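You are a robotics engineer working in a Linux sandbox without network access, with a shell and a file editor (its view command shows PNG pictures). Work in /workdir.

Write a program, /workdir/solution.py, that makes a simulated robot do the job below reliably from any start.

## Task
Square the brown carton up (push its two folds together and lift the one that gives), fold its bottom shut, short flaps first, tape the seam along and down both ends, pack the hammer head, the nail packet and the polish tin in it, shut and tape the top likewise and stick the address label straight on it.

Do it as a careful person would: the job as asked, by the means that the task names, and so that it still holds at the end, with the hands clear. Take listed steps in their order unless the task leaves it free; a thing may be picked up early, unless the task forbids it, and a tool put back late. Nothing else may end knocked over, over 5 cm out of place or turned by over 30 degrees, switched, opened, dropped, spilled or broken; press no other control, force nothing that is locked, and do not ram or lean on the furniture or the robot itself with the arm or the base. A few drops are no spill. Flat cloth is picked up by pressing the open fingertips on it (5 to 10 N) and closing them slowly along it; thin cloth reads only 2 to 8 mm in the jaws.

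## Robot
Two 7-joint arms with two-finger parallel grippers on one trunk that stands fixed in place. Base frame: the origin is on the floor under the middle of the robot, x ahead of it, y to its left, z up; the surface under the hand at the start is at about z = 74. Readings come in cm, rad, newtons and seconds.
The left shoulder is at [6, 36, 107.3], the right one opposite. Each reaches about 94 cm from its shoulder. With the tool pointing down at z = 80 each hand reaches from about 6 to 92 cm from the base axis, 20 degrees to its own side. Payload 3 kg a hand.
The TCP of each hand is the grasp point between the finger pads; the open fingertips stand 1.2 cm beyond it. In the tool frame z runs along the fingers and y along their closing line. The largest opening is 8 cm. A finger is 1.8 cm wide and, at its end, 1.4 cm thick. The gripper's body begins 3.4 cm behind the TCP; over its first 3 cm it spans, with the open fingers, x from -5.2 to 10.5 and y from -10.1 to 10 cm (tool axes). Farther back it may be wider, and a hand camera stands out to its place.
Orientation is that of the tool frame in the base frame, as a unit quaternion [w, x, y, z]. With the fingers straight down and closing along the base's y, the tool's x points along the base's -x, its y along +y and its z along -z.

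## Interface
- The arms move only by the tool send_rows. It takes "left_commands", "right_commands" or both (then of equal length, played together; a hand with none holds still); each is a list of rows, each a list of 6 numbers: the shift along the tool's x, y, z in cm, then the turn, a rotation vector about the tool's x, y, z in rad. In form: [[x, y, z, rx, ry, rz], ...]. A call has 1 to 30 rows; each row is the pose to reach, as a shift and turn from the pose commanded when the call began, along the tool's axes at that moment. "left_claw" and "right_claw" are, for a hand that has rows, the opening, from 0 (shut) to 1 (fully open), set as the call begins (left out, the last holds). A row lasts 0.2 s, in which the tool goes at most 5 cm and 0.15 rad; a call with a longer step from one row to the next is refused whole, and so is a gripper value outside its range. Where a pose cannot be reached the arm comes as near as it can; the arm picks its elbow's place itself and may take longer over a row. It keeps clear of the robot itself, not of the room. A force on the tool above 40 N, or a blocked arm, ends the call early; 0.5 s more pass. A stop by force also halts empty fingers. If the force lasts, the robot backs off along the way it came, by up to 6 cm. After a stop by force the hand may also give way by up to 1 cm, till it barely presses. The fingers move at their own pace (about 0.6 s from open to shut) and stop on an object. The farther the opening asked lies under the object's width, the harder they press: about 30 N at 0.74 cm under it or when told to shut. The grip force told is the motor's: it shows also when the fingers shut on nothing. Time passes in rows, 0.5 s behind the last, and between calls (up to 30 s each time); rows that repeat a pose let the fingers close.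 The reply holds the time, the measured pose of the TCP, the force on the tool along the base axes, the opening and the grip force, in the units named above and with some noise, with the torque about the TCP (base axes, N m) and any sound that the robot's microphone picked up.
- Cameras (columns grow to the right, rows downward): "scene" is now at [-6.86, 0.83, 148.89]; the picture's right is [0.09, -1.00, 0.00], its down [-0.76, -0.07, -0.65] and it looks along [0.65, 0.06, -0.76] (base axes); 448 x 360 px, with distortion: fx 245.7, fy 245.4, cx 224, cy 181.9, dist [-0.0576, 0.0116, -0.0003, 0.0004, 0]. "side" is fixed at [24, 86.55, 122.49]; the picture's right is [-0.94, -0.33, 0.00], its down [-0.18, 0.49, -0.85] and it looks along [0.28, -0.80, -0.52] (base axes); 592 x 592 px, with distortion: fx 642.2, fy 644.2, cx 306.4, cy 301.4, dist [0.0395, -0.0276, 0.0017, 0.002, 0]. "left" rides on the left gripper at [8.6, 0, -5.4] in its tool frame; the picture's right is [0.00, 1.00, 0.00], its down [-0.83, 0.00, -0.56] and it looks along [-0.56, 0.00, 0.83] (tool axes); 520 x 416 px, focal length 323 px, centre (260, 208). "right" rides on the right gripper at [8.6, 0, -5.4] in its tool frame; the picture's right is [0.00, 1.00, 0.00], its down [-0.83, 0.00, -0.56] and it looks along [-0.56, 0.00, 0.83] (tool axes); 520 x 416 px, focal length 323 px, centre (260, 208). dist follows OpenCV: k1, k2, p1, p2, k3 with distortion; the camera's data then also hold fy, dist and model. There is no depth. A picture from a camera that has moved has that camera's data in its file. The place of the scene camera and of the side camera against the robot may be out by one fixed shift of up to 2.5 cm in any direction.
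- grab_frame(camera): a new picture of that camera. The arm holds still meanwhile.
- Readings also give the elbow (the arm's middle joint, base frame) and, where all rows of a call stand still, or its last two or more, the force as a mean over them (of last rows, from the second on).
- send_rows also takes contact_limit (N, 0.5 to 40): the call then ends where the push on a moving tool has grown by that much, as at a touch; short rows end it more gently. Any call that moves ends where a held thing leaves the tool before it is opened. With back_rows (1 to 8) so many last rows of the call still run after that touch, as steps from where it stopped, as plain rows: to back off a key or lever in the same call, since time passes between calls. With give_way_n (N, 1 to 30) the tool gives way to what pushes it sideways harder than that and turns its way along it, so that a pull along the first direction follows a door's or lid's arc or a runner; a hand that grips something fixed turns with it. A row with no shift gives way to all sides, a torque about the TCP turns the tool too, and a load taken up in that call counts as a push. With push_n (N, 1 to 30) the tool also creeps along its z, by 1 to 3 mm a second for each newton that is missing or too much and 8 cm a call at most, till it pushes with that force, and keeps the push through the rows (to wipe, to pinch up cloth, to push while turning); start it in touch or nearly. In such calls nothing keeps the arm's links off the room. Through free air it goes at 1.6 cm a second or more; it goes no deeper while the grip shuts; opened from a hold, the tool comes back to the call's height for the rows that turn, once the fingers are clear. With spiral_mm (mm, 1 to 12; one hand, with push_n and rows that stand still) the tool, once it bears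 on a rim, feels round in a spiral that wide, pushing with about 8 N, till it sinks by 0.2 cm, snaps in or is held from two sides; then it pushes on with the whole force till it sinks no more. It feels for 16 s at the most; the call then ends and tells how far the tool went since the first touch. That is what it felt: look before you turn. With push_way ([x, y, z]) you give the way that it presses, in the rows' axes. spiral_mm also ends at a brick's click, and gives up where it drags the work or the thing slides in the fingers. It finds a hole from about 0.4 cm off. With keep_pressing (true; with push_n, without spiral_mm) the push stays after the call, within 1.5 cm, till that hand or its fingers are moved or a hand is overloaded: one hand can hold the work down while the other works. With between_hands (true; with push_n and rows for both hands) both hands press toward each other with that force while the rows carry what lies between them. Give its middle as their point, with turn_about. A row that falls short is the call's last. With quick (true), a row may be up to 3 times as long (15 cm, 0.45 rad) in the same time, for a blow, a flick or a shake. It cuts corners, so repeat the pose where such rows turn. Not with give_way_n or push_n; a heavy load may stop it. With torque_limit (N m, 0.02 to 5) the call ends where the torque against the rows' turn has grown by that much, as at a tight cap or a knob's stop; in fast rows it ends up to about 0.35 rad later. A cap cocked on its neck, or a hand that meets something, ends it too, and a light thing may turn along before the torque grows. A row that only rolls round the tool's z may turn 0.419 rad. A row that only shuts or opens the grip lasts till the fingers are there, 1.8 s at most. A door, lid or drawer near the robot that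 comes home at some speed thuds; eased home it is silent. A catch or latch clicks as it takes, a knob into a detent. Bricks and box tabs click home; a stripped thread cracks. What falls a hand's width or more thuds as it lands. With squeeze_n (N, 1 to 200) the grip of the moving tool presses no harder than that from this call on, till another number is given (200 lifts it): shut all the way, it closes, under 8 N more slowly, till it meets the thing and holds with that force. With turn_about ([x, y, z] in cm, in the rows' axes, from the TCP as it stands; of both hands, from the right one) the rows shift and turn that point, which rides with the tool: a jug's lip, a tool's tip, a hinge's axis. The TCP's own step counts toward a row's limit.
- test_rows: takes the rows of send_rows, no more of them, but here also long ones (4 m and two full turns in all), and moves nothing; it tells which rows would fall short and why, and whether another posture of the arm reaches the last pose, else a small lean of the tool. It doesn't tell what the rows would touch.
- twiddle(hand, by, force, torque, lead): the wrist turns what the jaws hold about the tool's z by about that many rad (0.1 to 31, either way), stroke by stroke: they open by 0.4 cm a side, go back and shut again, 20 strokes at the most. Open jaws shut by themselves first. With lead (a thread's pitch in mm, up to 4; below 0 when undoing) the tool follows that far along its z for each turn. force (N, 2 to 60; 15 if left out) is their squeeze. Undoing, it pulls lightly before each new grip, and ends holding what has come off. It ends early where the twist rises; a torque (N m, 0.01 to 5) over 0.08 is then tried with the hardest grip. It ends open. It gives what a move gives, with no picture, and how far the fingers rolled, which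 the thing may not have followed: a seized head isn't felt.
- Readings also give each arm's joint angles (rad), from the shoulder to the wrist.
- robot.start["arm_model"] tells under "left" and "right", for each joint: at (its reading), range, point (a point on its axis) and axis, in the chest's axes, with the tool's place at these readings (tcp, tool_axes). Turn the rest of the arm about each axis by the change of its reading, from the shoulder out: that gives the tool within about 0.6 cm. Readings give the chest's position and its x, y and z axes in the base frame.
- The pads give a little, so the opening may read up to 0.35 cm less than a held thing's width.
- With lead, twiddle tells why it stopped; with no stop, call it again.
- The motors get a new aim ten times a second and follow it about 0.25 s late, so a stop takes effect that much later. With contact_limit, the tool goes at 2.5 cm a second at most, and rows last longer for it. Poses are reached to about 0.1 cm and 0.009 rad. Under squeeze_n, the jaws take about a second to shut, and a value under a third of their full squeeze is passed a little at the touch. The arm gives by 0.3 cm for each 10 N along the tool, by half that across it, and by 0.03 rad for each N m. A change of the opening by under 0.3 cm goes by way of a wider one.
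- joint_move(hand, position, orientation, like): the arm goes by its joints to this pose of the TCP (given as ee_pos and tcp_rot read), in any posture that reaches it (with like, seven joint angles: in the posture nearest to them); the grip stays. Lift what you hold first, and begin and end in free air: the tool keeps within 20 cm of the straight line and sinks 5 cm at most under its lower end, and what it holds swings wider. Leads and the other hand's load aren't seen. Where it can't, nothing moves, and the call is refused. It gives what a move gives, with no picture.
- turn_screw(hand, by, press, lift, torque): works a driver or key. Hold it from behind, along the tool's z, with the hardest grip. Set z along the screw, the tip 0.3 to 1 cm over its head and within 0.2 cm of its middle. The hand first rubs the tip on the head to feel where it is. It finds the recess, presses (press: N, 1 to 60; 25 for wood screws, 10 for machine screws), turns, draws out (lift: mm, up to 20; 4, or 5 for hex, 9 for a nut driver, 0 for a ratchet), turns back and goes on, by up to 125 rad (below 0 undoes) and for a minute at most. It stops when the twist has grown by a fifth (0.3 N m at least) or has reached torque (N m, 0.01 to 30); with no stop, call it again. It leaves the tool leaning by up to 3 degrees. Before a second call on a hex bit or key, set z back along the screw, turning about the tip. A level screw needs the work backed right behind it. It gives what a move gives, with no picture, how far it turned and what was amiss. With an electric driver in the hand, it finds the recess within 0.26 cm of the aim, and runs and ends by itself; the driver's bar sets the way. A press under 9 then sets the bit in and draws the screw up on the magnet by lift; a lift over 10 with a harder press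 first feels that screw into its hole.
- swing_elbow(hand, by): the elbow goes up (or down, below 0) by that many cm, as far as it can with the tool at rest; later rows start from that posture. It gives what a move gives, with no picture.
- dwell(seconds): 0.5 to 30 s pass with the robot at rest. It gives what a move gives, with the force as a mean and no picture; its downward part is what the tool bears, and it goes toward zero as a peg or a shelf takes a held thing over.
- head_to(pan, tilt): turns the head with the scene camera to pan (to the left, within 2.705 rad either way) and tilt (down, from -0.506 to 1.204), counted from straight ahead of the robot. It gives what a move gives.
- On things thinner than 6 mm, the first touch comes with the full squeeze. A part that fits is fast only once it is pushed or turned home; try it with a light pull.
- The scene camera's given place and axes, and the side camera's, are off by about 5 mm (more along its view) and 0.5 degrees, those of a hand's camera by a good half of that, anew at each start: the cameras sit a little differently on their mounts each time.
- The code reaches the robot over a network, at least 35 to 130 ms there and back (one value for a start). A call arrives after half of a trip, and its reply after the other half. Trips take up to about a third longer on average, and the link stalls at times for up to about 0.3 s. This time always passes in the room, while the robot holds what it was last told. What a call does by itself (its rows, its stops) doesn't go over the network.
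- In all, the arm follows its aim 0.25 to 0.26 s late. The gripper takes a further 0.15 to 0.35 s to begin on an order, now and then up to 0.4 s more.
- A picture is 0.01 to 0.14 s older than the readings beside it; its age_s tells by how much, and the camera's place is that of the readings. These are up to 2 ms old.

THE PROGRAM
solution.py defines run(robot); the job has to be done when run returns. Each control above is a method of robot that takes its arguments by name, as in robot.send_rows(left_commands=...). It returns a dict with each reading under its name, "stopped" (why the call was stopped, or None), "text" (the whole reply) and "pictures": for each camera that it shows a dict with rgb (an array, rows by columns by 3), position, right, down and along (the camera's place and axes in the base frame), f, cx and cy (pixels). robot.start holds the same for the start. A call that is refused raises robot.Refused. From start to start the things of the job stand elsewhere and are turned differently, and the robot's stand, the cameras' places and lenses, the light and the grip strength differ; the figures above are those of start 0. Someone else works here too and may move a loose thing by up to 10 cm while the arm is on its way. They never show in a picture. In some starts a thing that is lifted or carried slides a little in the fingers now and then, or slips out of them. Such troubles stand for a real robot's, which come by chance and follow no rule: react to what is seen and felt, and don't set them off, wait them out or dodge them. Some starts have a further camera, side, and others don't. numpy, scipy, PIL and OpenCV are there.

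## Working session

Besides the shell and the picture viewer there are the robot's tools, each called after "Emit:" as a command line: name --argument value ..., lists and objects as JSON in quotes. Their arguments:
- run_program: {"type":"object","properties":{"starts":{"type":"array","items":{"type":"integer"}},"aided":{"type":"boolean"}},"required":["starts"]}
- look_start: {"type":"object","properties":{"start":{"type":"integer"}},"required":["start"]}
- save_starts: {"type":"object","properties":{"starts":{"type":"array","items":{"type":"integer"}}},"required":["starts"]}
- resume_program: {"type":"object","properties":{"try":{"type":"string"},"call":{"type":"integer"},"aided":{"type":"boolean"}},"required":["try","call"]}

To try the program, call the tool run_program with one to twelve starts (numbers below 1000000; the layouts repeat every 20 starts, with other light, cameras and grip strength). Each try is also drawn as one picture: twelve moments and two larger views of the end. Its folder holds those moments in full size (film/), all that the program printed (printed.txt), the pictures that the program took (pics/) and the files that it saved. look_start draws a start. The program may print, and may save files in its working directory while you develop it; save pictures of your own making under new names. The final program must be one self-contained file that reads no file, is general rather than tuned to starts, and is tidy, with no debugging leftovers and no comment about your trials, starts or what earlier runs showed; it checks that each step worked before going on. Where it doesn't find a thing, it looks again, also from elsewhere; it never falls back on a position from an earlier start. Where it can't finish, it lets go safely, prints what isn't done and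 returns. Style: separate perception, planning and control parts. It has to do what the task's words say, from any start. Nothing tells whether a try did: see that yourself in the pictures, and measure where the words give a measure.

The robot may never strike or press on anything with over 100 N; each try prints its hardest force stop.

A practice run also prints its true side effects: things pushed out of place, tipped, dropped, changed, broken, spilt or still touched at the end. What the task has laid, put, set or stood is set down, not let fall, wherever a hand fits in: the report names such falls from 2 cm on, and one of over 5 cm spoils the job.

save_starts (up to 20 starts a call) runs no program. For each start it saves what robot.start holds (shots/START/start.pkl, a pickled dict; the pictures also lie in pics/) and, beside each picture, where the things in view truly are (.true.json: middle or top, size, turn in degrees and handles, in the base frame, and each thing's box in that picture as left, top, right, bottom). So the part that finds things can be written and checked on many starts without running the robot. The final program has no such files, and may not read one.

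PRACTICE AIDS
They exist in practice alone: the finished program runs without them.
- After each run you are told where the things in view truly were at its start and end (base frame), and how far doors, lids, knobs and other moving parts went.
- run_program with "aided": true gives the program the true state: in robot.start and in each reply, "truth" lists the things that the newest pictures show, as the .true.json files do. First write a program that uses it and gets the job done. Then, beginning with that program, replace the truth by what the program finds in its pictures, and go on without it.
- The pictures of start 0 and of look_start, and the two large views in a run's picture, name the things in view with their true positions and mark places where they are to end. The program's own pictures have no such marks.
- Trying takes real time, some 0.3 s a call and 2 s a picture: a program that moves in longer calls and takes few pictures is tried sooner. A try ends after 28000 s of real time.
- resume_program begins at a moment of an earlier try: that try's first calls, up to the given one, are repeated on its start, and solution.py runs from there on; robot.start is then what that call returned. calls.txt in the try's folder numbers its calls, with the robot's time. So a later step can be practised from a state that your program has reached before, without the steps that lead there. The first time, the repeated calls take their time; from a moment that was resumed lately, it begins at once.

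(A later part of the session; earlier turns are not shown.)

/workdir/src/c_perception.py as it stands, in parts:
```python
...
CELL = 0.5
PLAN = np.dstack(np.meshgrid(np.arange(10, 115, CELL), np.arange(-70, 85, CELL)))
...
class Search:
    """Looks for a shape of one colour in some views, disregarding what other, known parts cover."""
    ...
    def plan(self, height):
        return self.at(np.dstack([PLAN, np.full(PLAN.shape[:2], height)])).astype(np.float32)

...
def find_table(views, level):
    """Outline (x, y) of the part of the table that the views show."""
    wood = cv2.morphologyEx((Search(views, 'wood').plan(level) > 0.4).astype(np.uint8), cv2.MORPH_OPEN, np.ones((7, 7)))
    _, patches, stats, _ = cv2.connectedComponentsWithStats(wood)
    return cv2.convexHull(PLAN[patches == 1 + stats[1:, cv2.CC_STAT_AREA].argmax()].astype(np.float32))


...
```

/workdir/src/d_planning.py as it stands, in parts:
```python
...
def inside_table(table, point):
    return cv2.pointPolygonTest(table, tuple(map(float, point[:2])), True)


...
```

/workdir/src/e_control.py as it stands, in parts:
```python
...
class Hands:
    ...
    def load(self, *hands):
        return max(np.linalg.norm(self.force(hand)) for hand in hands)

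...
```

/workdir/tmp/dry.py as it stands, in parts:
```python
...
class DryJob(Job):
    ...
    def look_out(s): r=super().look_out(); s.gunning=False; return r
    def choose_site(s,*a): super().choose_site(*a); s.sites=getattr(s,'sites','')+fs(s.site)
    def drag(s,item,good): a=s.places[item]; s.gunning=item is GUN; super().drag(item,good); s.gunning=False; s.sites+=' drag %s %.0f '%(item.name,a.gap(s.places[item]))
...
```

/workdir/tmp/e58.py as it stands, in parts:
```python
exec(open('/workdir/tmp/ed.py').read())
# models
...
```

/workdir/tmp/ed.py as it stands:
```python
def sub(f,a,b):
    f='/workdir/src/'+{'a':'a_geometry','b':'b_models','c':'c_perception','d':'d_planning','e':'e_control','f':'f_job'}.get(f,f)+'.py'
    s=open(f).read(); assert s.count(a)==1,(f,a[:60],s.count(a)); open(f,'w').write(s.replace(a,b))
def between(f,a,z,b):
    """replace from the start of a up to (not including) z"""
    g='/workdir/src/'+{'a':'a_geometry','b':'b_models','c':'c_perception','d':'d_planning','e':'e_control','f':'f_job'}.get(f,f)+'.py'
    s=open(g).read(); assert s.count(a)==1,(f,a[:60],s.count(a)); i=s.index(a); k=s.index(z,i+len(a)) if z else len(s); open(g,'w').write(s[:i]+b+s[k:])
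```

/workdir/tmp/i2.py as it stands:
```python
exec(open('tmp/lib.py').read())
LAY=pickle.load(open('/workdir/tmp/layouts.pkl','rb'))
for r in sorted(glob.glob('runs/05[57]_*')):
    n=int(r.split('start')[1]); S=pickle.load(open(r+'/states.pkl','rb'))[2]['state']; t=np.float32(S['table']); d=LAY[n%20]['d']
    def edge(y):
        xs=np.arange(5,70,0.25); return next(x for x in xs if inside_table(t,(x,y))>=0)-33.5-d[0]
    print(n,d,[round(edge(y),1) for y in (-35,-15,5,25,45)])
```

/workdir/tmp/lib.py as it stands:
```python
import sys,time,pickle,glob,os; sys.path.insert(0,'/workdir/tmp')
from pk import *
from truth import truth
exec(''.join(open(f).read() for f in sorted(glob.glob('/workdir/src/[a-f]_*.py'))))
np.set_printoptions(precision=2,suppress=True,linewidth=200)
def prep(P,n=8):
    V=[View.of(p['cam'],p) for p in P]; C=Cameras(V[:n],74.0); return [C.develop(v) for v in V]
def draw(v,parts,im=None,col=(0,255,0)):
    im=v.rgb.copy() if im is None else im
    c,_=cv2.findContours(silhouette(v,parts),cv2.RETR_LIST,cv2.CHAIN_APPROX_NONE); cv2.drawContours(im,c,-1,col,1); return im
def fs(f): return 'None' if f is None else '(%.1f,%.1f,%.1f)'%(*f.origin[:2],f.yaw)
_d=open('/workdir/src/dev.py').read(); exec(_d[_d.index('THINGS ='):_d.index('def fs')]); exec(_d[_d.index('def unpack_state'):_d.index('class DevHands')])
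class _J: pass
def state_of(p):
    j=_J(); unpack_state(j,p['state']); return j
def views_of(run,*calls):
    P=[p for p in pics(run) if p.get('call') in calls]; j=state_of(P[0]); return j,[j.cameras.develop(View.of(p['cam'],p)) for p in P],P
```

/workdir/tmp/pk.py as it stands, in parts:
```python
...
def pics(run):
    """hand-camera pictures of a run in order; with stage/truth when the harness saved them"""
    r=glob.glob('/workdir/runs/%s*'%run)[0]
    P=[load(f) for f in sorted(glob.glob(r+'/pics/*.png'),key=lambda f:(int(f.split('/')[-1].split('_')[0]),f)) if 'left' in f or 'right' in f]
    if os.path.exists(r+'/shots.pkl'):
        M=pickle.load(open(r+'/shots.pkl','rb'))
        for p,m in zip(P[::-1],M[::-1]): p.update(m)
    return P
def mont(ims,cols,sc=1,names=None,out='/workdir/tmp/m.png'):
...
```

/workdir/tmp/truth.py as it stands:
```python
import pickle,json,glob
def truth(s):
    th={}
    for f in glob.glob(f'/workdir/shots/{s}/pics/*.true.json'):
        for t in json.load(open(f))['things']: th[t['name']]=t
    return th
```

Emit:
run_program --starts '[72,67,64,73,61,70]' --aided true

```text
start 72: the program ran to its end; ended at 12 s after 12 calls; force stops 0; side effects: none; picture: runs/059_start72/film.png
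truly, at the start (base frame, cm): hammer head middle [29.8, 37.6, 75.5], turned -22.0 degrees; brown carton inside top [34.5, 9.4, 81.3], turned -68.0 degrees; nail packet middle [40.5, 38.9, 75.4], turned -82.0 degrees; polish tin middle [42.2, -39.0, 75.6], turned -160.0 degrees; address label middle [47.5, 32.0, 81.5], turned -87.0 degrees; leaflet middle [75.1, -0.9, 87.3], turned -90.0 degrees; brown carton back top flap middle [50.9, 1.0, 75.1], turned to 0.0 degrees (shut 90.0, open 0.0); brown carton right top flap middle [51.7, -2.0, 74.4], turned to -0.0 degrees (shut 90.0, open 0.0); brown carton right wall middle [44.5, -4.9, 74.4], turned to 2.0 degrees (shut 90.0, open 0.0); brown carton back wall middle [43.4, -2.1, 75.1], turned to 178.0 degrees (shut 90.0, open 0.0); label feeder middle [51.3, 32.2, 77.7], turned -87.0 degrees; red tape gun middle [47.4, -21.6, 76.9], turned 10.0 degrees; brown carton front top flap middle [45.7, 13.9, 74.2], turned to 0.0 degrees (shut 90.0, open 0.0); brown carton left top flap middle [44.2, 16.6, 74.8], turned to 0.0 degrees (shut 90.0, open 0.0); brown carton right bottom flap middle [37.3, -7.8, 74.4], turned to -0.0 degrees (shut 90.0, open 0.0); brown carton back bottom flap middle [35.8, -5.1, 75.1], turned to 0.0 degrees (shut 90.0, open 0.0)
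truly, at the end (base frame, cm): hammer head middle [29.8, 37.6, 75.5], turned -22.0 degrees; brown carton inside top [34.5, 9.4, 81.3], turned -68.0 degrees; nail packet middle [40.5, 38.9, 75.4], turned -82.0 degrees; polish tin middle [42.2, -39.0, 75.6], turned -160.0 degrees; address label middle [47.5, 32.0, 81.5], turned -87.0 degrees; leaflet middle [75.1, -0.9, 87.3], turned -90.0 degrees; label feeder middle [51.3, 32.2, 77.7], turned -87.0 degrees; red tape gun middle [47.4, -21.6, 76.9], turned 10.0 degrees; brown carton right top flap middle [51.7, -2.0, 74.4], turned to -0.0 degrees (shut 90.0, open 0.0); brown carton back top flap middle [50.9, 1.0, 75.1], turned to 0.0 degrees (shut 90.0, open 0.0); brown carton left top flap middle [44.2, 16.6, 74.8], turned to 0.0 degrees (shut 90.0, open 0.0); brown carton right wall middle [44.5, -4.9, 74.4], turned to 2.0 degrees (shut 90.0, open 0.0); brown carton front top flap middle [45.7, 13.9, 74.2], turned to 0.0 degrees (shut 90.0, open 0.0); brown carton back wall middle [43.4, -2.1, 75.1], turned to 178.0 degrees (shut 90.0, open 0.0)
truly, parts that move: brown carton back top flap turns from 90 (shut) to 0 (open) degrees: 0 at the start, 0 to 0 on the way, 0 at the end; brown carton right top flap turns from 90 (shut) to 0 (open) degrees: -0 at the start, -0 to -0 on the way, -0 at the end; brown carton right wall turns from 90 (shut) to 0 (open) degrees: 2 at the start, 2 to 2 on the way, 2 at the end; brown carton back wall turns from 90 (shut) to 0 (open) degrees: 178 at the start, 178 to 178 on the way, 178 at the end; brown carton front top flap turns from 90 (shut) to 0 (open) degrees: 0 at the start, 0 to 0 on the way, 0 at the end; brown carton left top flap turns from 90 (shut) to 0 (open) degrees: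 0 at the start, 0 to 0 on the way, 0 at the end; brown carton right bottom flap turns from 90 (shut) to 0 (open) degrees: -0 at the start, -0 to -0 on the way, -0 at the end; brown carton back bottom flap turns from 90 (shut) to 0 (open) degrees: 0 at the start, 0 to 0 on the way, 0 at the end
done 12

start 67: the program ran to its end; ended at 11 s after 12 calls; force stops 0; side effects: none; picture: runs/059_start67/film.png
truly, at the start (base frame, cm): brown carton middle [44.4, 1.1, 74.2], turned -115.0 degrees; hammer head middle [45.6, 39.5, 75.5], turned 4.0 degrees; brown carton inside top [40.8, 2.8, 81.3], turned -115.0 degrees; nail packet middle [41.5, 25.5, 75.4], turned -142.0 degrees; polish tin middle [39.0, -41.7, 75.6], turned 47.0 degrees; address label middle [57.1, 26.5, 81.5], turned -110.0 degrees; label feeder middle [60.7, 25.2, 77.7], turned -110.0 degrees; leaflet middle [81.4, 9.6, 87.3], turned -89.0 degrees; red tape gun middle [52.4, -26.6, 76.9], turned 10.0 degrees; brown carton left top flap middle [52.7, 0.5, 74.8], turned to 0.0 degrees (shut 90.0, open 0.0); brown carton front top flap middle [51.8, -2.4, 74.2], turned to 0.0 degrees (shut 90.0, open 0.0); brown carton back top flap middle [45.8, -15.0, 75.1], turned to 0.0 degrees (shut 90.0, open 0.0); brown carton left wall middle [45.7, 3.8, 74.8], turned to 2.0 degrees (shut 90.0, open 0.0); brown carton left bottom flap middle [38.7, 7.1, 74.8], turned to 0.0 degrees (shut 90.0, open 0.0); brown carton back wall middle [38.5, -11.6, 75.1], turned to 178.0 degrees (shut 90.0, open 0.0)
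truly, at the end (base frame, cm): brown carton middle [44.4, 1.1, 74.2], turned -115.0 degrees; hammer head middle [45.6, 39.5, 75.5], turned 4.0 degrees; brown carton inside top [40.8, 2.8, 81.3], turned -115.0 degrees; nail packet middle [41.5, 25.5, 75.4], turned -142.0 degrees; polish tin middle [39.0, -41.7, 75.6], turned 47.0 degrees; address label middle [57.1, 26.5, 81.5], turned -110.0 degrees; label feeder middle [60.7, 25.2, 77.7], turned -110.0 degrees; red tape gun middle [52.4, -26.6, 76.9], turned 10.0 degrees; leaflet middle [81.4, 9.6, 87.3], turned -89.0 degrees; brown carton back top flap middle [45.8, -15.0, 75.1], turned to 0.0 degrees (shut 90.0, open 0.0); brown carton front top flap middle [51.8, -2.4, 74.2], turned to 0.0 degrees (shut 90.0, open 0.0); brown carton left top flap middle [52.7, 0.5, 74.8], turned to 0.0 degrees (shut 90.0, open 0.0)
truly, parts that move: brown carton left top flap turns from 90 (shut) to 0 (open) degrees: 0 at the start, 0 to 0 on the way, 0 at the end; brown carton front top flap turns from 90 (shut) to 0 (open) degrees: 0 at the start, 0 to 0 on the way, 0 at the end; brown carton back top flap turns from 90 (shut) to 0 (open) degrees: 0 at the start, 0 to 0 on the way, 0 at the end; brown carton left wall turns from 90 (shut) to 0 (open) degrees: 2 at the start, 2 to 2 on the way, 2 at the end; brown carton left bottom flap turns from 90 (shut) to 0 (open) degrees: 0 at the start, 0 to 0 on the way, 0 at the end; brown carton back wall turns from 90 (shut) to 0 (open) degrees: 178 at the start, 178 to 178 on the way, 178 at the end; brown carton back bottom flap turns from 90 (shut) to 0 (open) degrees: 0 at the start, 0 to 0 on the way, 0 at the end; brown carton right bottom flap turns from 90 (shut) to 0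 (open) degrees: -0 at the start, -0 to -0 on the way, -0 at the end
done 12

start 64: the program ran to its end; ended at 11 s after 12 calls; force stops 0; side effects: none; picture: runs/059_start64/film.png
truly, at the start (base frame, cm): brown carton middle [41.3, 15.0, 74.2], turned -60.0 degrees; hammer head middle [46.4, 55.5, 75.5], turned 118.0 degrees; brown carton inside top [37.9, 13.0, 81.3], turned -60.0 degrees; nail packet middle [44.0, 38.1, 75.4], turned -124.0 degrees; polish tin middle [59.6, -31.9, 75.6], turned 51.0 degrees; address label middle [57.1, 40.0, 81.5], turned -106.0 degrees; brown carton back wall middle [48.2, 2.8, 75.1], turned to 178.0 degrees (shut 90.0, open 0.0); brown carton back top flap middle [55.3, 6.8, 75.1], turned to 0.0 degrees (shut 90.0, open 0.0); brown carton back bottom flap middle [41.1, -1.2, 75.1], turned to 0.0 degrees (shut 90.0, open 0.0); red tape gun middle [52.4, -16.6, 76.9], turned 10.0 degrees; brown carton front top flap middle [48.4, 19.0, 74.2], turned to 0.0 degrees (shut 90.0, open 0.0); brown carton left wall middle [39.8, 17.6, 74.8], turned to 2.0 degrees (shut 90.0, open 0.0); brown carton left top flap middle [46.6, 21.4, 74.8], turned to 0.0 degrees (shut 90.0, open 0.0); brown carton front bottom flap middle [34.2, 11.0, 74.2], turned to 0.0 degrees (shut 90.0, open 0.0); brown carton left bottom flap middle [33.1, 13.8, 74.8], turned to 0.0 degrees (shut 90.0, open 0.0); label feeder middle [60.7, 38.9, 77.7], turned -106.0 degrees
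truly, at the end (base frame, cm): hammer head middle [46.4, 55.5, 75.5], turned 118.0 degrees; brown carton inside top [37.9, 13.0, 81.3], turned -60.0 degrees; nail packet middle [44.0, 38.1, 75.4], turned -124.0 degrees; polish tin middle [59.6, -31.9, 75.6], turned 51.0 degrees; address label middle [57.1, 40.0, 81.5], turned -106.0 degrees; red tape gun middle [52.4, -16.6, 76.9], turned 10.0 degrees; label feeder middle [60.7, 38.9, 77.7], turned -106.0 degrees; leaflet middle [85.1, 11.6, 87.3], turned -95.0 degrees; brown carton left top flap middle [46.6, 21.4, 74.8], turned to 0.0 degrees (shut 90.0, open 0.0); brown carton front top flap middle [48.4, 19.0, 74.2], turned to 0.0 degrees (shut 90.0, open 0.0); brown carton right top flap middle [56.4, 4.0, 74.4], turned to -0.0 degrees (shut 90.0, open 0.0); brown carton right wall middle [49.7, 0.2, 74.4], turned to 2.0 degrees (shut 90.0, open 0.0); brown carton back top flap middle [55.3, 6.8, 75.1], turned to 0.0 degrees (shut 90.0, open 0.0); brown carton back wall middle [48.2, 2.8, 75.1], turned to 178.0 degrees (shut 90.0, open 0.0); brown carton right bottom flap middle [42.9, -3.6, 74.4], turned to -0.0 degrees (shut 90.0, open 0.0)
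truly, parts that move: brown carton back wall turns from 90 (shut) to 0 (open) degrees: 178 at the start, 178 to 178 on the way, 178 at the end; brown carton back top flap turns from 90 (shut) to 0 (open) degrees: 0 at the start, 0 to 0 on the way, 0 at the end; brown carton back bottom flap turns from 90 (shut) to 0 (open) degrees: 0 at the start, 0 to 0 on the way, 0 at the end; brown carton front top flap turns from 90 (shut) to 0 (open) degrees: 0 at the start, 0 to 0 on the way, 0 at the end; brown carton left wall turns from 90 (shut) to 0 (open) degrees: 2 at the start, 2 to 2 on the way, 2 at the end; brown carton left top flap turns from 90 (shut) to 0 (open) degrees: 0 at the start, 0 to 0 on the way, 0 at the end; brown carton front bottom flap turns from 90 (shut) to 0 (open) degrees: 0 at the start, 0 to 0 on the way, 0 at the end; brown carton left bottom flap turns from 90 (shut) to 0 (open) degrees: 0 at the start, 0 to 0 on the way, 0 at the end
done 12

start 73: the program ran to its end; ended at 11 s after 12 calls; force stops 0; side effects: none; picture: runs/059_start73/film.png
truly, at the start (base frame, cm): brown carton middle [43.8, 7.4, 74.2], turned -115.0 degrees; hammer head middle [30.0, 27.4, 75.5], turned 92.0 degrees; brown carton inside top [40.2, 9.0, 81.3], turned -115.0 degrees; nail packet middle [33.5, 43.0, 75.4], turned -155.0 degrees; polish tin middle [26.4, -21.0, 75.6], turned -164.0 degrees; address label middle [46.4, 30.7, 81.5], turned -84.0 degrees; label feeder middle [50.2, 31.2, 77.7], turned -84.0 degrees; brown carton back wall middle [37.9, -5.3, 75.1], turned to 178.0 degrees (shut 90.0, open 0.0); brown carton back top flap middle [45.3, -8.7, 75.1], turned to 0.0 degrees (shut 90.0, open 0.0); brown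 carton back bottom flap middle [30.5, -1.9, 75.1], turned to 0.0 degrees (shut 90.0, open 0.0); brown carton right bottom flap middle [29.6, -4.8, 74.4], turned to -0.0 degrees (shut 90.0, open 0.0); brown carton front top flap middle [51.1, 3.9, 74.2], turned to 0.0 degrees (shut 90.0, open 0.0); brown carton left wall middle [45.0, 10.1, 74.8], turned to 2.0 degrees (shut 90.0, open 0.0); brown carton left top flap middle [52.0, 6.8, 74.8], turned to 0.0 degrees (shut 90.0, open 0.0); red tape gun middle [47.4, -26.6, 76.9], turned 10.0 degrees; brown carton front bottom flap middle [36.4, 10.8, 74.2], turned to 0.0 degrees (shut 90.0, open 0.0)
truly, at the end (base frame, cm): brown carton middle [43.8, 7.4, 74.2], turned -115.0 degrees; hammer head middle [30.0, 27.4, 75.5], turned 92.0 degrees; brown carton inside top [40.2, 9.0, 81.3], turned -115.0 degrees; nail packet middle [33.5, 43.0, 75.4], turned -155.0 degrees; polish tin middle [26.4, -21.0, 75.6], turned -164.0 degrees; address label middle [46.4, 30.7, 81.5], turned -84.0 degrees; leaflet middle [77.1, -5.7, 87.3], turned -93.0 degrees; label feeder middle [50.2, 31.2, 77.7], turned -84.0 degrees; red tape gun middle [47.4, -26.6, 76.9], turned 10.0 degrees; brown carton back top flap middle [45.3, -8.7, 75.1], turned to 0.0 degrees (shut 90.0, open 0.0); brown carton left top flap middle [52.0, 6.8, 74.8], turned to 0.0 degrees (shut 90.0, open 0.0); brown carton front top flap middle [51.1, 3.9, 74.2], turned to 0.0 degrees (shut 90.0, open 0.0)
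truly, parts that move: brown carton back wall turns from 90 (shut) to 0 (open) degrees: 178 at the start, 178 to 178 on the way, 178 at the end; brown carton back top flap turns from 90 (shut) to 0 (open) degrees: 0 at the start, 0 to 0 on the way, 0 at the end; brown carton back bottom flap turns from 90 (shut) to 0 (open) degrees: 0 at the start, 0 to 0 on the way, 0 at the end; brown carton right bottom flap turns from 90 (shut) to 0 (open) degrees: -0 at the start, -0 to -0 on the way, -0 at the end; brown carton front top flap turns from 90 (shut) to 0 (open) degrees: 0 at the start, 0 to 0 on the way, 0 at the end; brown carton left wall turns from 90 (shut) to 0 (open) degrees: 2 at the start, 2 to 2 on the way, 2 at the end; brown carton left top flap turns from 90 (shut) to 0 (open) degrees: 0 at the start, 0 to 0 on the way, 0 at the end; brown carton front bottom flap turns from 90 (shut) to 0 (open) degrees: 0 at the start, 0 to 0 on the way, 0 at the end
done 12

start 61: the program ran to its end; ended at 11 s after 12 calls; force stops 0; side effects: none; picture: runs/059_start61/film.png
truly, at the start (base frame, cm): brown carton middle [53.3, 20.2, 74.2], turned -109.0 degrees; hammer head middle [37.8, 51.4, 75.5], turned 45.0 degrees; brown carton inside top [49.6, 21.5, 81.3], turned -109.0 degrees; nail packet middle [39.7, 41.4, 75.4], turned 92.0 degrees; polish tin middle [43.8, -34.0, 75.6], turned -21.0 degrees; address label middle [56.3, 43.0, 81.5], turned -90.0 degrees; leaflet middle [80.9, 12.0, 87.3], turned -90.0 degrees; brown carton back top flap middle [56.5, 4.4, 75.1], turned to 0.0 degrees (shut 90.0, open 0.0); red tape gun middle [52.4, -16.6, 76.9], turned 10.0 degrees; brown carton left bottom flap middle [47.0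, 25.6, 74.8], turned to 0.0 degrees (shut 90.0, open 0.0); brown carton front bottom flap middle [45.6, 22.9, 74.2], turned to 0.0 degrees (shut 90.0, open 0.0); label feeder middle [60.1, 43.0, 77.7], turned -90.0 degrees; brown carton back wall middle [48.8, 7.0, 75.1], turned to 178.0 degrees (shut 90.0, open 0.0); brown carton front top flap middle [61.0, 17.6, 74.2], turned to 0.0 degrees (shut 90.0, open 0.0); brown carton left wall middle [54.3, 23.1, 74.8], turned to 2.0 degrees (shut 90.0, open 0.0); brown carton left top flap middle [61.6, 20.6, 74.8], turned to 0.0 degrees (shut 90.0, open 0.0)
truly, at the end (base frame, cm): brown carton middle [53.3, 20.2, 74.2], turned -109.0 degrees; hammer head middle [37.8, 51.4, 75.5], turned 45.0 degrees; brown carton inside top [49.6, 21.5, 81.3], turned -109.0 degrees; nail packet middle [39.7, 41.4, 75.4], turned 92.0 degrees; polish tin middle [43.8, -34.0, 75.6], turned -21.0 degrees; address label middle [56.3, 43.0, 81.5], turned -90.0 degrees; red tape gun middle [52.4, -16.6, 76.9], turned 10.0 degrees; leaflet middle [80.9, 12.0, 87.3], turned -90.0 degrees; brown carton left top flap middle [61.6, 20.6, 74.8], turned to 0.0 degrees (shut 90.0, open 0.0); label feeder middle [60.1, 43.0, 77.7], turned -90.0 degrees; brown carton left wall middle [54.3, 23.1, 74.8], turned to 2.0 degrees (shut 90.0, open 0.0); brown carton front top flap middle [61.0, 17.6, 74.2], turned to 0.0 degrees (shut 90.0, open 0.0); brown carton left bottom flap middle [47.0, 25.6, 74.8], turned to 0.0 degrees (shut 90.0, open 0.0); brown carton right top flap middle [55.1, 1.6, 74.4], turned to -0.0 degrees (shut 90.0, open 0.0); brown carton front bottom flap middle [45.6, 22.9, 74.2], turned to 0.0 degrees (shut 90.0, open 0.0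); brown carton back top flap middle [56.5, 4.4, 75.1], turned to 0.0 degrees (shut 90.0, open 0.0)
truly, parts that move: brown carton back top flap turns from 90 (shut) to 0 (open) degrees: 0 at the start, 0 to 0 on the way, 0 at the end; brown carton left bottom flap turns from 90 (shut) to 0 (open) degrees: 0 at the start, 0 to 0 on the way, 0 at the end; brown carton front bottom flap turns from 90 (shut) to 0 (open) degrees: 0 at the start, 0 to 0 on the way, 0 at the end; brown carton back wall turns from 90 (shut) to 0 (open) degrees: 178 at the start, 178 to 178 on the way, 178 at the end; brown carton front top flap turns from 90 (shut) to 0 (open) degrees: 0 at the start, 0 to 0 on the way, 0 at the end; brown carton left wall turns from 90 (shut) to 0 (open) degrees: 2 at the start, 2 to 2 on the way, 2 at the end; brown carton left top flap turns from 90 (shut) to 0 (open) degrees: 0 at the start, 0 to 0 on the way, 0 at the end; brown carton back bottom flap turns from 90 (shut) to 0 (open) degrees: 0 at the start, 0 to 0 on the way, 0 at the end
done 12

start 70: the program ran to its end; ended at 11 s after 12 calls; force stops 0; side effects: none; picture: runs/059_start70/film.png
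truly, at the start (base frame, cm): brown carton middle [61.7, 11.2, 74.2], turned -67.0 degrees; hammer head middle [55.9, 28.3, 75.5], turned -169.0 degrees; brown carton inside top [58.0, 9.7, 81.3], turned -67.0 degrees; nail packet middle [64.5, 40.1, 75.4], turned 154.0 degrees; polish tin middle [60.2, -40.2, 75.6], turned -24.0 degrees; address label middle [80.0, 39.1, 81.5], turned -85.0 degrees; brown carton back bottom flap middle [59.6, -4.8, 75.1], turned to 0.0 degrees (shut 90.0, open 0.0); brown carton front bottom flap middle [54.2, 8.1, 74.2], turned to 0.0 degrees (shut 90.0, open 0.0); brown carton left bottom flap middle [53.4, 11.0, 74.8], turned to 0.0 degrees (shut 90.0, open 0.0); brown carton back wall middle [67.1, -1.7, 75.1], turned to 178.0 degrees (shut 90.0, open 0.0); brown carton left wall middle [60.5, 14.0, 74.8], turned to 2.0 degrees (shut 90.0, open 0.0); brown carton back top flap middle [74.6, 1.4, 75.1], turned to 0.0 degrees (shut 90.0, open 0.0); red tape gun middle [72.4, -21.6, 76.9], turned 10.0 degrees; brown carton front top flap middle [69.2, 14.4, 74.2], turned to 0.0 degrees (shut 90.0, open 0.0); brown carton left top flap middle [67.7, 17.0, 74.8], turned to 0.0 degrees (shut 90.0, open 0.0)
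truly, at the end (base frame, cm): brown carton middle [61.7, 11.2, 74.2], turned -67.0 degrees; hammer head middle [55.9, 28.3, 75.5], turned -169.0 degrees; brown carton inside top [58.0, 9.7, 81.3], turned -67.0 degrees; nail packet middle [64.5, 40.1, 75.4], turned 154.0 degrees; polish tin middle [60.2, -40.2, 75.6], turned -24.0 degrees; address label middle [80.0, 39.1, 81.5], turned -85.0 degrees; red tape gun middle [72.4, -21.6, 76.9], turned 10.0 degrees; brown carton right bottom flap middle [61.1, -7.5, 74.4], turned to -0.0 degrees (shut 90.0, open 0.0); brown carton back bottom flap middle [59.6, -4.8, 75.1], turned to 0.0 degrees (shut 90.0, open 0.0); brown carton left top flap middle [67.7, 17.0, 74.8], turned to 0.0 degrees (shut 90.0, open 0.0); brown carton right wall middle [68.3, -4.5, 74.4], turned to 2.0 degrees (shut 90.0, open 0.0); brown carton back wall middle [67.1, -1.7, 75.1], turned to 178.0 degrees (shut 90.0, open 0.0); brown carton left wall middle [60.5, 14.0, 74.8], turned to 2.0 degrees (shut 90.0, open 0.0); brown carton front top flap middle [69.2, 14.4, 74.2], turned to 0.0 degrees (shut 90.0, open 0.0); brown carton right top flap middle [75.4, -1.5, 74.4], turned to -0.0 degrees (shut 90.0, open 0.0); brown carton back top flap middle [74.6, 1.4, 75.1], turned to 0.0 degrees (shut 90.0, open 0.0)
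truly, parts that move: brown carton back bottom flap turns from 90 (shut) to 0 (open) degrees: 0 at the start, 0 to 0 on the way, 0 at the end; brown carton front bottom flap turns from 90 (shut) to 0 (open) degrees: 0 at the start, 0 to 0 on the way, 0 at the end; brown carton left bottom flap turns from 90 (shut) to 0 (open) degrees: 0 at the start, 0 to 0 on the way, 0 at the end; brown carton back wall turns from 90 (shut) to 0 (open) degrees: 178 at the start, 178 to 178 on the way, 178 at the end; brown carton left wall turns from 90 (shut) to 0 (open) degrees: 2 at the start, 2 to 2 on the way, 2 at the end; brown carton back top flap turns from 90 (shut) to 0 (open) degrees: 0 at the start, 0 to 0 on the way, 0 at the end; brown carton front top flap turns from 90 (shut) to 0 (open) degrees: 0 at the start, 0 to 0 on the way, 0 at the end; brown carton left top flap turns from 90 (shut) to 0 (open) degrees: 0 at the start, 0 to 0 on the way, 0 at the end
done 12
```

```bash
cd /workdir && for d in runs/059_*; do echo == $d; grep -h 'found\|near\|reach' $d/log.txt | cut -c1-130; done; sed -i "s/runs\/05\[57\]_\*/runs\/059_*/; s/\[2\]\['state'\]/[1]['state']/" tmp/i2.py; python tmp/i2.py; cat tmp/dryA.txt tmp/dryB.txt
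```

```text
== runs/059_start61
   found leaflet (71.4,11.8,-0.2) [([80.9, 12.0], -90.0, 0)]
   found label feeder (60.1,43.0,0.1) [([60.1, 43.0], -90.0, 0)]
   found tape gun (52.5,-16.6,10.8) [([52.4, -16.6], 10.0, 0)]
   found brown carton (51.2,13.7,-19.1) 
   found polish tin (43.8,-34.1,5.4) [([43.8, -34.0], -21.0, 0)]
   found nail packet (39.7,41.5,92.3) [([39.7, 41.4], 92.0, 0)]
   found hammer head (37.9,51.5,47.2) [([37.8, 51.4], 45.0, 0)]
== runs/059_start64
   found leaflet (75.6,12.5,-4.7) [([85.1, 11.6], -95.0, 0)]
   found label feeder (60.8,38.9,-16.0) [([60.7, 38.9], -106.0, 0)]
   found tape gun (52.6,-16.7,10.4) [([52.4, -16.6], 10.0, 0)]
   found brown carton (44.9,8.9,29.6) 
   found polish tin (59.8,-32.1,6.2) [([59.6, -31.9], 51.0, 0)]
   found nail packet (44.1,38.0,56.4) [([44.0, 38.1], -124.0, 0)]
   found hammer head (46.5,55.4,115.7) [([46.4, 55.5], 118.0, 0)]
== runs/059_start67
   found leaflet (71.9,9.3,0.2) [([81.4, 9.6], -89.0, 0)]
   found label feeder (60.6,25.2,-19.6) [([60.7, 25.2], -110.0, 0)]
   found tape gun (52.4,-26.6,10.5) [([52.4, -26.6], 10.0, 0)]
   found brown carton (41.3,-5.3,-25.0) 
   found polish tin (38.9,-41.9,5.0) [([39.0, -41.7], 47.0, 0)]
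   found nail packet (41.4,25.5,37.3) [([41.5, 25.5], -142.0, 0)]
   found hammer head (45.4,39.6,5.2) [([45.6, 39.5], 4.0, 0)]
== runs/059_start70
   found leaflet (94.8,7.7,-0.4) []
   found label feeder (83.8,39.4,4.3) [([83.8, 39.4], -85.0, 0)]
   found tape gun (72.6,-21.5,10.2) [([72.4, -21.6], 10.0, 0)]
   found brown carton (64.5,4.7,22.2) 
   found polish tin (60.3,-40.2,4.5) [([60.2, -40.2], -24.0, 0)]
   found nail packet (64.5,40.1,153.7) [([64.5, 40.1], 154.0, 0)]
   found hammer head (55.8,28.2,-168.5) [([55.9, 28.3], -169.0, 0)]
== runs/059_start72
   found leaflet (65.6,-1.5,0.7) [([75.1, -0.9], -90.0, 0)]
   found label feeder (51.4,32.1,3.2) [([51.3, 32.2], -87.0, 0)]
   found tape gun (47.6,-21.8,10.5) [([47.4, -21.6], 10.0, 0)]
   found brown carton (40.8,4.4,22.3) 
   found polish tin (42.3,-39.4,3.8) [([42.2, -39.0], -160.0, 0)]
   found nail packet (40.6,38.9,98.5) [([40.5, 38.9], -82.0, 0)]
   found hammer head (29.4,37.7,-21.3) [([29.8, 37.6], -22.0, 0)]
== runs/059_start73
   found leaflet (67.5,-5.8,-2.7) [([77.1, -5.7], -93.0, 0)]
   found label feeder (50.1,31.1,6.2) [([50.2, 31.2], -84.0, 0)]
   found tape gun (47.4,-26.6,10.8) [([47.4, -26.6], 10.0, 0)]
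   found brown carton (40.8,0.9,-24.7) 
   found polish tin (26.1,-21.1,1.5) [([26.4, -21.0], -164.0, 0)]
   found nail packet (33.4,43.0,24.9) [([33.5, 43.0], -155.0, 0)]
   found hammer head (29.4,27.4,92.6) [([30.0, 27.4], 92.0, 0)]
  EXC square the carton up TypeError("'<' not supported between instances of 'NoneType' and 'float'")
0 [0. 0.] site (43.0,14.0,-5.0) t=10s
  EXC square the carton up TypeError("'<' not supported between instances of 'NoneType' and 'float'")
1 [-5.  0.] site (44.0,14.0,2.5) t=10s
  EXC square the carton up TypeError("'<' not supported between instances of 'NoneType' and 'float'")
2 [ 5. -5.] site (47.0,8.0,-2.5) t=10s
  EXC square the carton up TypeError("'<' not supported between instances of 'NoneType' and 'float'")
3 [  0. -10.] site (45.0,6.0,0.0) t=10s
  EXC square the carton up TypeError("'<' not supported between instances of 'NoneType' and 'float'")
4 [-5.  0.] site (42.0,12.0,0.0) t=10s
  EXC square the carton up TypeError("'<' not supported between instances of 'NoneType' and 'float'")
12 [-10.  -5.] site (44.0,4.0,-2.5) t=10s
  EXC square the carton up TypeError("'<' not supported between instances of 'NoneType' and 'float'")
13 [-10. -10.] site (52.0,0.0,-2.5) t=10s
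  EXC square the carton up TypeError("'<' not supported between instances of 'NoneType' and 'float'")
10 [15. -5.] site (58.0,14.0,2.5) t=10s
  EXC square the carton up TypeError("'<' not supported between instances of 'NoneType' and 'float'")
11 [ -5. -10.] site (50.0,3.0,2.5) t=10s
  EXC square the carton up TypeError("'<' not supported between instances of 'NoneType' and 'float'")
14 [-5. -5.] site (50.0,9.0,-2.5) t=10sTraceback (most recent call last):
  File "/workdir/tmp/i2.py", line 4, in <module>
    n=int(r.split('start')[1]); S=pickle.load(open(r+'/states.pkl','rb'))[1]['state']; t=np.float32(S['table']); d=LAY[n%20]['d']
                                  ~~~~~~~~~~~~~~~~~~~~~~~~~~~~~~~~~~~~~~~^^^
KeyError: 1
```

```bash
cd /workdir && pkill -f dry.py; sed -i "s/def choose_site(s,\*a): super().choose_site(\*a); s.sites=getattr(s,'sites','')+fs(s.site)/def choose_site(s,*a): r=super().choose_site(*a); s.sites=getattr(s,'sites','')+fs(s.site)+'%.2f '%r; return r/" tmp/dry.py && sed -i "s/\[1\]\['state'\]/[15]['state']/" tmp/i2.py && python tmp/i2.py; (python tmp/dry.py 0 1 2 3 4 5 6 7 8 9 > tmp/dryA.txt 2>&1 &) ; python tmp/dry.py 12 13 10 11 14 15 16 17 18 19 > tmp/dryB.txt 2>&1; sleep 5; cat tmp/dryA.txt tmp/dryB.txt
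```

```text
61 [-5.  0.] [np.float64(0.0), np.float64(0.0), np.float64(-0.2), np.float64(-0.5), np.float64(-0.2)]
64 [-5.  0.] [np.float64(0.0), np.float64(-0.2), np.float64(-0.2), np.float64(-0.2), np.float64(0.0)]
67 [ -5. -10.] [np.float64(-2.0), np.float64(-4.0), np.float64(-3.0), np.float64(-2.2), np.float64(-1.2)]
70 [15. -5.] [np.float64(-0.5), np.float64(-0.5), np.float64(-0.5), np.float64(-0.5), np.float64(-0.5)]
72 [-10.  -5.] [np.float64(0.0), np.float64(-0.2), np.float64(-0.2), np.float64(-0.2), np.float64(0.0)]
73 [-10. -10.] [np.float64(-0.2), np.float64(-0.5), np.float64(-0.5), np.float64(-0.5), np.float64(-0.5)]
Still running in the background as job /tmp/bash_jobs.1000/26f1d239d43c (pid 10591).
```

```bash
cd /workdir && cat > tmp/j2.py <<'EOF'
exec(open('tmp/lib.py').read())
P=pics('059_start67'); V=prep(P,10)
S=Search(V,'wood'); pl=S.plan(74.0)
t=find_table(V,74.0)
im=np.uint8(np.clip((pl+1)*127,0,255)); im=np.dstack([im]*3); cv2.polylines(im,[np.int32((t[:,0]-PLAN[0,0])/CELL)],True,(255,0,0),1)
im=cv2.resize(im,None,fx=1.34,fy=1.34)
mont([P[2]['rgb'],P[3]['rgb'],im],3,1)
EOF
python tmp/j2.py
```

```text
(no output)
```

View /workdir/tmp/m.png

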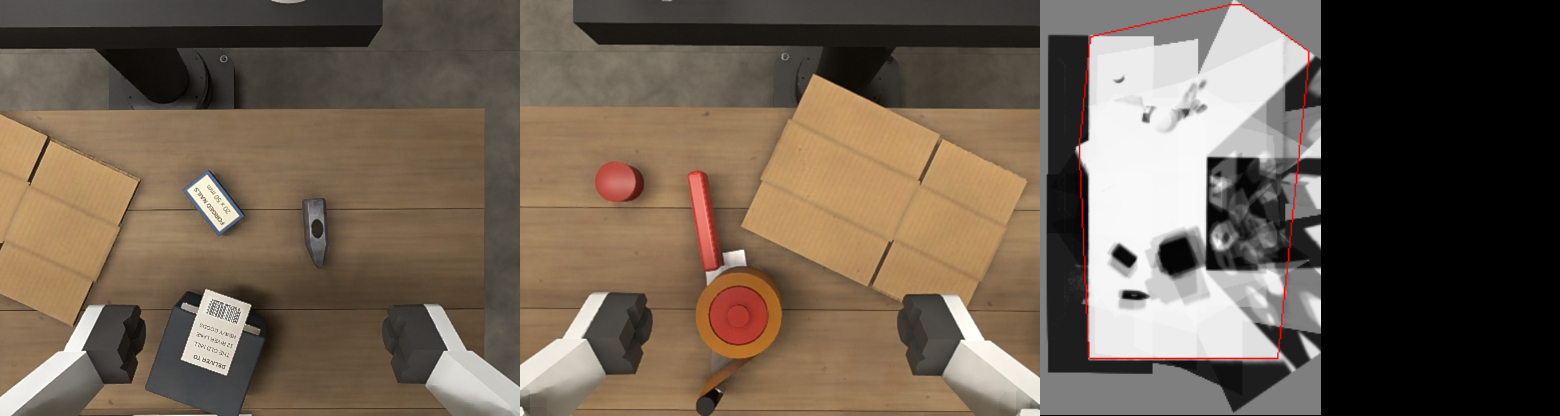

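```bash
cd /workdir && cat > tmp/e.py <<'EOF'
exec(open('/workdir/tmp/ed.py').read())
sub('c','''    return cv2.convexHull(PLAN[patches == 1 + stats[1:, cv2.CC_STAT_AREA].argmax()].astype(np.float32))''',
'''    largest = (patches == 1 + stats[1:, cv2.CC_STAT_AREA].argmax()).astype(np.uint8)
    without_overhangs = cv2.morphologyEx(largest, cv2.MORPH_OPEN, np.ones((41, 1)))
    return cv2.convexHull(PLAN[without_overhangs > 0].astype(np.float32))''')
EOF
python tmp/e.py; cat > tmp/j2.py <<'EOF'
exec(open('tmp/lib.py').read())
LAY=pickle.load(open('/workdir/tmp/layouts.pkl','rb'))
for n in (67,70,72):
    P=pics('059_start%d'%n); V=prep(P,10); t=find_table(V,74.0); d=LAY[n%20]['d']
    def edge(y): return next(x for x in np.arange(5,70,0.25) if inside_table(t,(x,y))>=0)-33.5-d[0]
    print(n,d,[float(edge(y)) for y in (-35,-15,5,25,45)],t[:,0].min(0),t[:,0].max(0))
EOF
python tmp/j2.py
```

```text
67 [ -5. -10.] [-0.25, -0.5, -0.5, -0.25, 0.0] [ 28.  -68.5] [100.   63.5]
70 [15. -5.] [-0.2500000000000071, -0.5000000000000071, -0.5000000000000071, -0.5000000000000071, -0.5000000000000071] [ 48.  -67.5] [113.5  69. ]
72 [-10.  -5.] [0.0, 0.0, 0.0, 0.0, 0.0] [ 23.5 -68. ] [93.  68.5]
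```

```bash
cd /workdir && sleep 30; cat tmp/dryA.txt tmp/dryB.txt
```

```text
0 [0. 0.] site (43.0,14.0,-5.0)0.73  drag nail packet 17 (53.0,13.0,2.5)1.00  t=854s
    s6 hands 0.94  tape_seam:6
    s10 links 0.00 l pick_up:13
    s13 hands 0.94  tape_seam:6
    s14 fixed -0.10 l label:7 | links -1.11 l label:6
1 [-5.  0.] site (44.0,14.0,2.5)0.50 (49.0,14.0,2.5)0.91  t=837s
    s3 L 0.10 j4+ turn_over:4
    s6 hands 0.94  tape_seam:6
    s13 hands 0.94  tape_seam:6
    s14 L 0.08 j4+ label:18 | fixed -0.10 l label:7 | links -1.11 l label:6
2 [ 5. -5.] site (47.0,8.0,-2.5)0.69  drag nail packet 9 (57.0,9.0,5.0)1.00  t=847s
    s6 hands 0.94  tape_seam:6
    s7 links 0.17 l turn_over:13
    s13 hands 0.94  tape_seam:6
    s14 fixed -0.10 l label:7 | links -1.11 l label:6
3 [  0. -10.] site (45.0,6.0,0.0)0.84  drag hammer head 11  drag nail packet 9 (52.0,7.0,-2.5)0.84  t=874s
    s2 L 0.07 j7+ square_up:14 | fixed 0.49 l drag:6 | links 0.45 l drag:7
    s6 hands 0.94  tape_seam:6
    s7 links -0.26 l turn_over:13
    s13 hands 0.94  tape_seam:6
    s14 fixed -0.10 l label:7 | links -1.11 l label:6
4 [-5.  0.] site (42.0,12.0,0.0)0.32 (50.0,7.0,-5.0)1.00  drag nail packet 3  drag tape gun 11 (49.0,11.0,0.0)0.88  t=863s
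    s2 links 0.25 l square_up:17
    s6 hands 0.94  tape_seam:6
    s13 hands 0.94  tape_seam:6
    s14 L 0.12 j4+ label:18 | fixed -0.10 l label:7 | links -1.11 l label:6
5 [5. 5.] site (47.0,20.0,0.0)0.88  drag nail packet 3  drag hammer head 5 (54.0,17.0,2.5)1.00  drag hammer head 3  t=883s
    s5 fixed 0.82 l drag:6
    s6 hands 0.94  tape_seam:6
    s9 fixed 0.92 l pick_up:12
    s13 hands 0.94  tape_seam:6
    s14 fixed -0.10 l label:7 | links -1.11 l label:6
6 [-10.   5.] site (50.0,18.0,0.0)0.40 (50.0,11.0,-5.0)1.00  drag hammer head 5  drag nail packet 15  drag tape gun 9 (48.0,16.0,10.0)0.63  t=880s
    s2 L 0.04 j7+ square_up:14 | fixed 0.94 l drag:9 | links 0.25 r break_open:4
    s6 hands 0.94  tape_seam:6
    s9 links -0.34 l pick_up:12
    s13 hands 0.94  tape_seam:6
    s14 L -0.02 j4+ label:18 | fixed -0.10 l label:7 | links -1.11 l label:6
7 [ -5. -10.] site (39.0,0.0,2.5)0.17 (50.0,-7.0,-2.5)1.00  drag nail packet 3  drag tape gun 17 (42.0,10.0,7.5)0.20  drag nail packet 11  t=923s
    s2 L 0.07 j7+ square_up:14
    s6 L 0.05 j4+ tape_seam:6 | R 0.02 j4+ tape_near_end:3 | hands 0.94  tape_seam:6
    s7 L 0.12 j4+ turn_over:4 | fixed 0.79 l turn_over:11
    s11 R 0.10 j4+ bring:7
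    s13 L 0.10 j4+ tape_seam:6 | hands 0.94  tape_seam:6 | R 0.06 j4+ tape_near_end:3
    s14 fixed -0.10 l label:7 | links -1.11 l label:6 | L -0.16 j4+ label:18
8 [5. 0.] site (48.0,15.0,-2.5)0.80  drag hammer head 9  drag nail packet 11 (55.0,13.0,2.5)1.00  t=879s
    s2 L 0.08 j7+ square_up:14
    s6 hands 0.94  tape_seam:6
    s9 L 0.08 j7- pick_up:12
    s13 hands 0.94  tape_seam:6
    s14 fixed -0.10 l label:7 | links -1.11 l label:6
9 [0. 0.] site (43.0,14.0,-5.0)0.73  drag hammer head 5 (53.0,13.0,2.5)1.00  t=847s
    s6 hands 0.94  tape_seam:6
    s10 fixed 0.53 l pick_up:12 | links 0.00 l pick_up:13
    s13 hands 0.94  tape_seam:6
    s14 fixed -0.10 l label:7 | links -1.11 l label:6
  EXC square the carton up Trouble('there is no free place for the hammer head')
12 [-10.  -5.] site (44.0,4.0,-2.5)-0.24 (47.0,-2.0,0.0)0.95  t=10s
13 [-10. -10.] site (52.0,0.0,-2.5)-0.24 (49.0,-3.0,-2.5)1.00  drag nail packet 9  drag hammer head 5  drag tape gun 9 (48.0,1.0,-7.5)0.15  t=888s
    s2 links 0.36 l square_up:17
    s6 R -0.17 j5+ tape_near_end:3 | hands 0.94  tape_seam:6
    s13 hands 0.94  tape_seam:6 | R 0.03 j5+ tape_near_end:3 | gun 0.75  tape_far_end:3
    s14 L -0.02 j4+ label:5 | fixed -0.10 l label:7 | links -1.11 l label:6
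10 [15. -5.] site (58.0,14.0,2.5)0.92  drag nail packet 11  drag hammer head 15 (60.0,12.0,0.0)0.77  t=867s
    s6 hands 0.94  tape_seam:6
    s9 L 0.11 j7- pick_up:12
    s13 hands 0.94  tape_seam:6
    s14 fixed -0.10 l label:7 | links -1.11 l label:6
11 [ -5. -10.] site (50.0,3.0,2.5)0.40 (50.0,1.0,0.0)1.00  drag nail packet 5  drag tape gun 5 (50.0,5.0,-2.5)0.49  t=876s
    s2 links -0.45 l break_open:3
    s6 R 0.09 j4+ tape_near_end:3 | hands 0.94  tape_seam:6
    s7 links -0.16 l turn_over:13
    s13 hands 0.94  tape_seam:6
    s14 fixed -0.10 l label:7 | links -1.11 l label:6
14 [-5. -5.] site (50.0,9.0,-2.5)0.51  drag nail packet 5 (49.0,11.0,2.5)0.91  drag hammer head 7  t=884s
    s2 fixed 0.99 l drag:6 | links -0.44 l square_up:17
    s6 hands 0.94  tape_seam:6
    s11 R 0.10 j4+ pick_up:11
    s13 hands 0.94  tape_seam:6
    s14 L 0.10 j4+ label:18 | fixed -0.10 l label:7 | links -1.11 l label:6
15 [-10. -10.] site (50.0,3.0,0.0)0.40 (49.0,2.0,0.0)1.00  drag hammer head 11  drag nail packet 3  drag tape gun 3 (47.0,6.0,-2.5)0.44  drag hammer head 11  t=925s
    s2 links 0.09 r break_open:4
    s6 R -0.14 j5+ tape_near_end:3 | hands 0.94  tape_seam:6
    s13 hands 0.94  tape_seam:6 | R 0.11 j4+ tape_near_end:3
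    s14 fixed -0.10 l label:7 | links -1.11 l label:6
16 [ -5. -10.] site (45.0,5.0,2.5)0.80 (51.0,6.0,-5.0)0.73  t=847s
    s2 L -0.28 j7+ square_up:14
    s6 R 0.09 j5+ tape_near_end:3 | hands 0.94  tape_seam:6
    s7 links 0.14 l turn_over:13
    s13 hands 0.94  tape_seam:6
    s14 fixed -0.10 l label:7 | links -1.11 l label:6
17 [-10.  -5.] site (45.0,9.0,-2.5)0.60  drag nail packet 19 (48.0,10.0,0.0)0.77  t=856s
    s6 hands 0.94  tape_seam:6
    s9 L 0.09 j4+ pick_up:11
    s13 hands 0.94  tape_seam:6
    s14 L 0.09 j4+ label:18 | fixed -0.10 l label:7 | links -1.11 l label:6
18 [0. 0.] site (46.0,19.0,0.0)0.88  drag hammer head 5  drag nail packet 15 (54.0,14.0,2.5)1.00  t=868s
    s2 L 0.11 j7+ square_up:14
    s6 hands 0.94  tape_seam:6
    s13 hands 0.94  tape_seam:6
    s14 fixed -0.10 l label:7 | links -1.11 l label:6
19 [-10. -10.] site (45.0,3.0,2.5)0.40 (47.0,-1.0,0.0)1.00  drag polish tin 7  drag hammer head 5  drag nail packet 5  drag tape gun 7 (45.0,9.0,2.5)0.36  drag nail packet 7  t=928s
    s2 links 0.24 l square_up:17 | L -0.03 j7+ square_up:14
    s6 R 0.05 j5+ tape_near_end:3 | hands 0.94  tape_seam:6
    s7 fixed 0.84 l turn_over:13 | links -0.26 l turn_over:12
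    s8 L 0.05 j1+ splay:4
    s9 links -0.16 l pick_up:13
    s13 hands 0.94  tape_seam:6 | fixed 0.88 l fold_long_flaps:12 | R 0.11 j4+ tape_near_end:3
    s14 L 0.00 j4+ label:18 | fixed -0.10 l label:7 | links -1.11 l label:6
```

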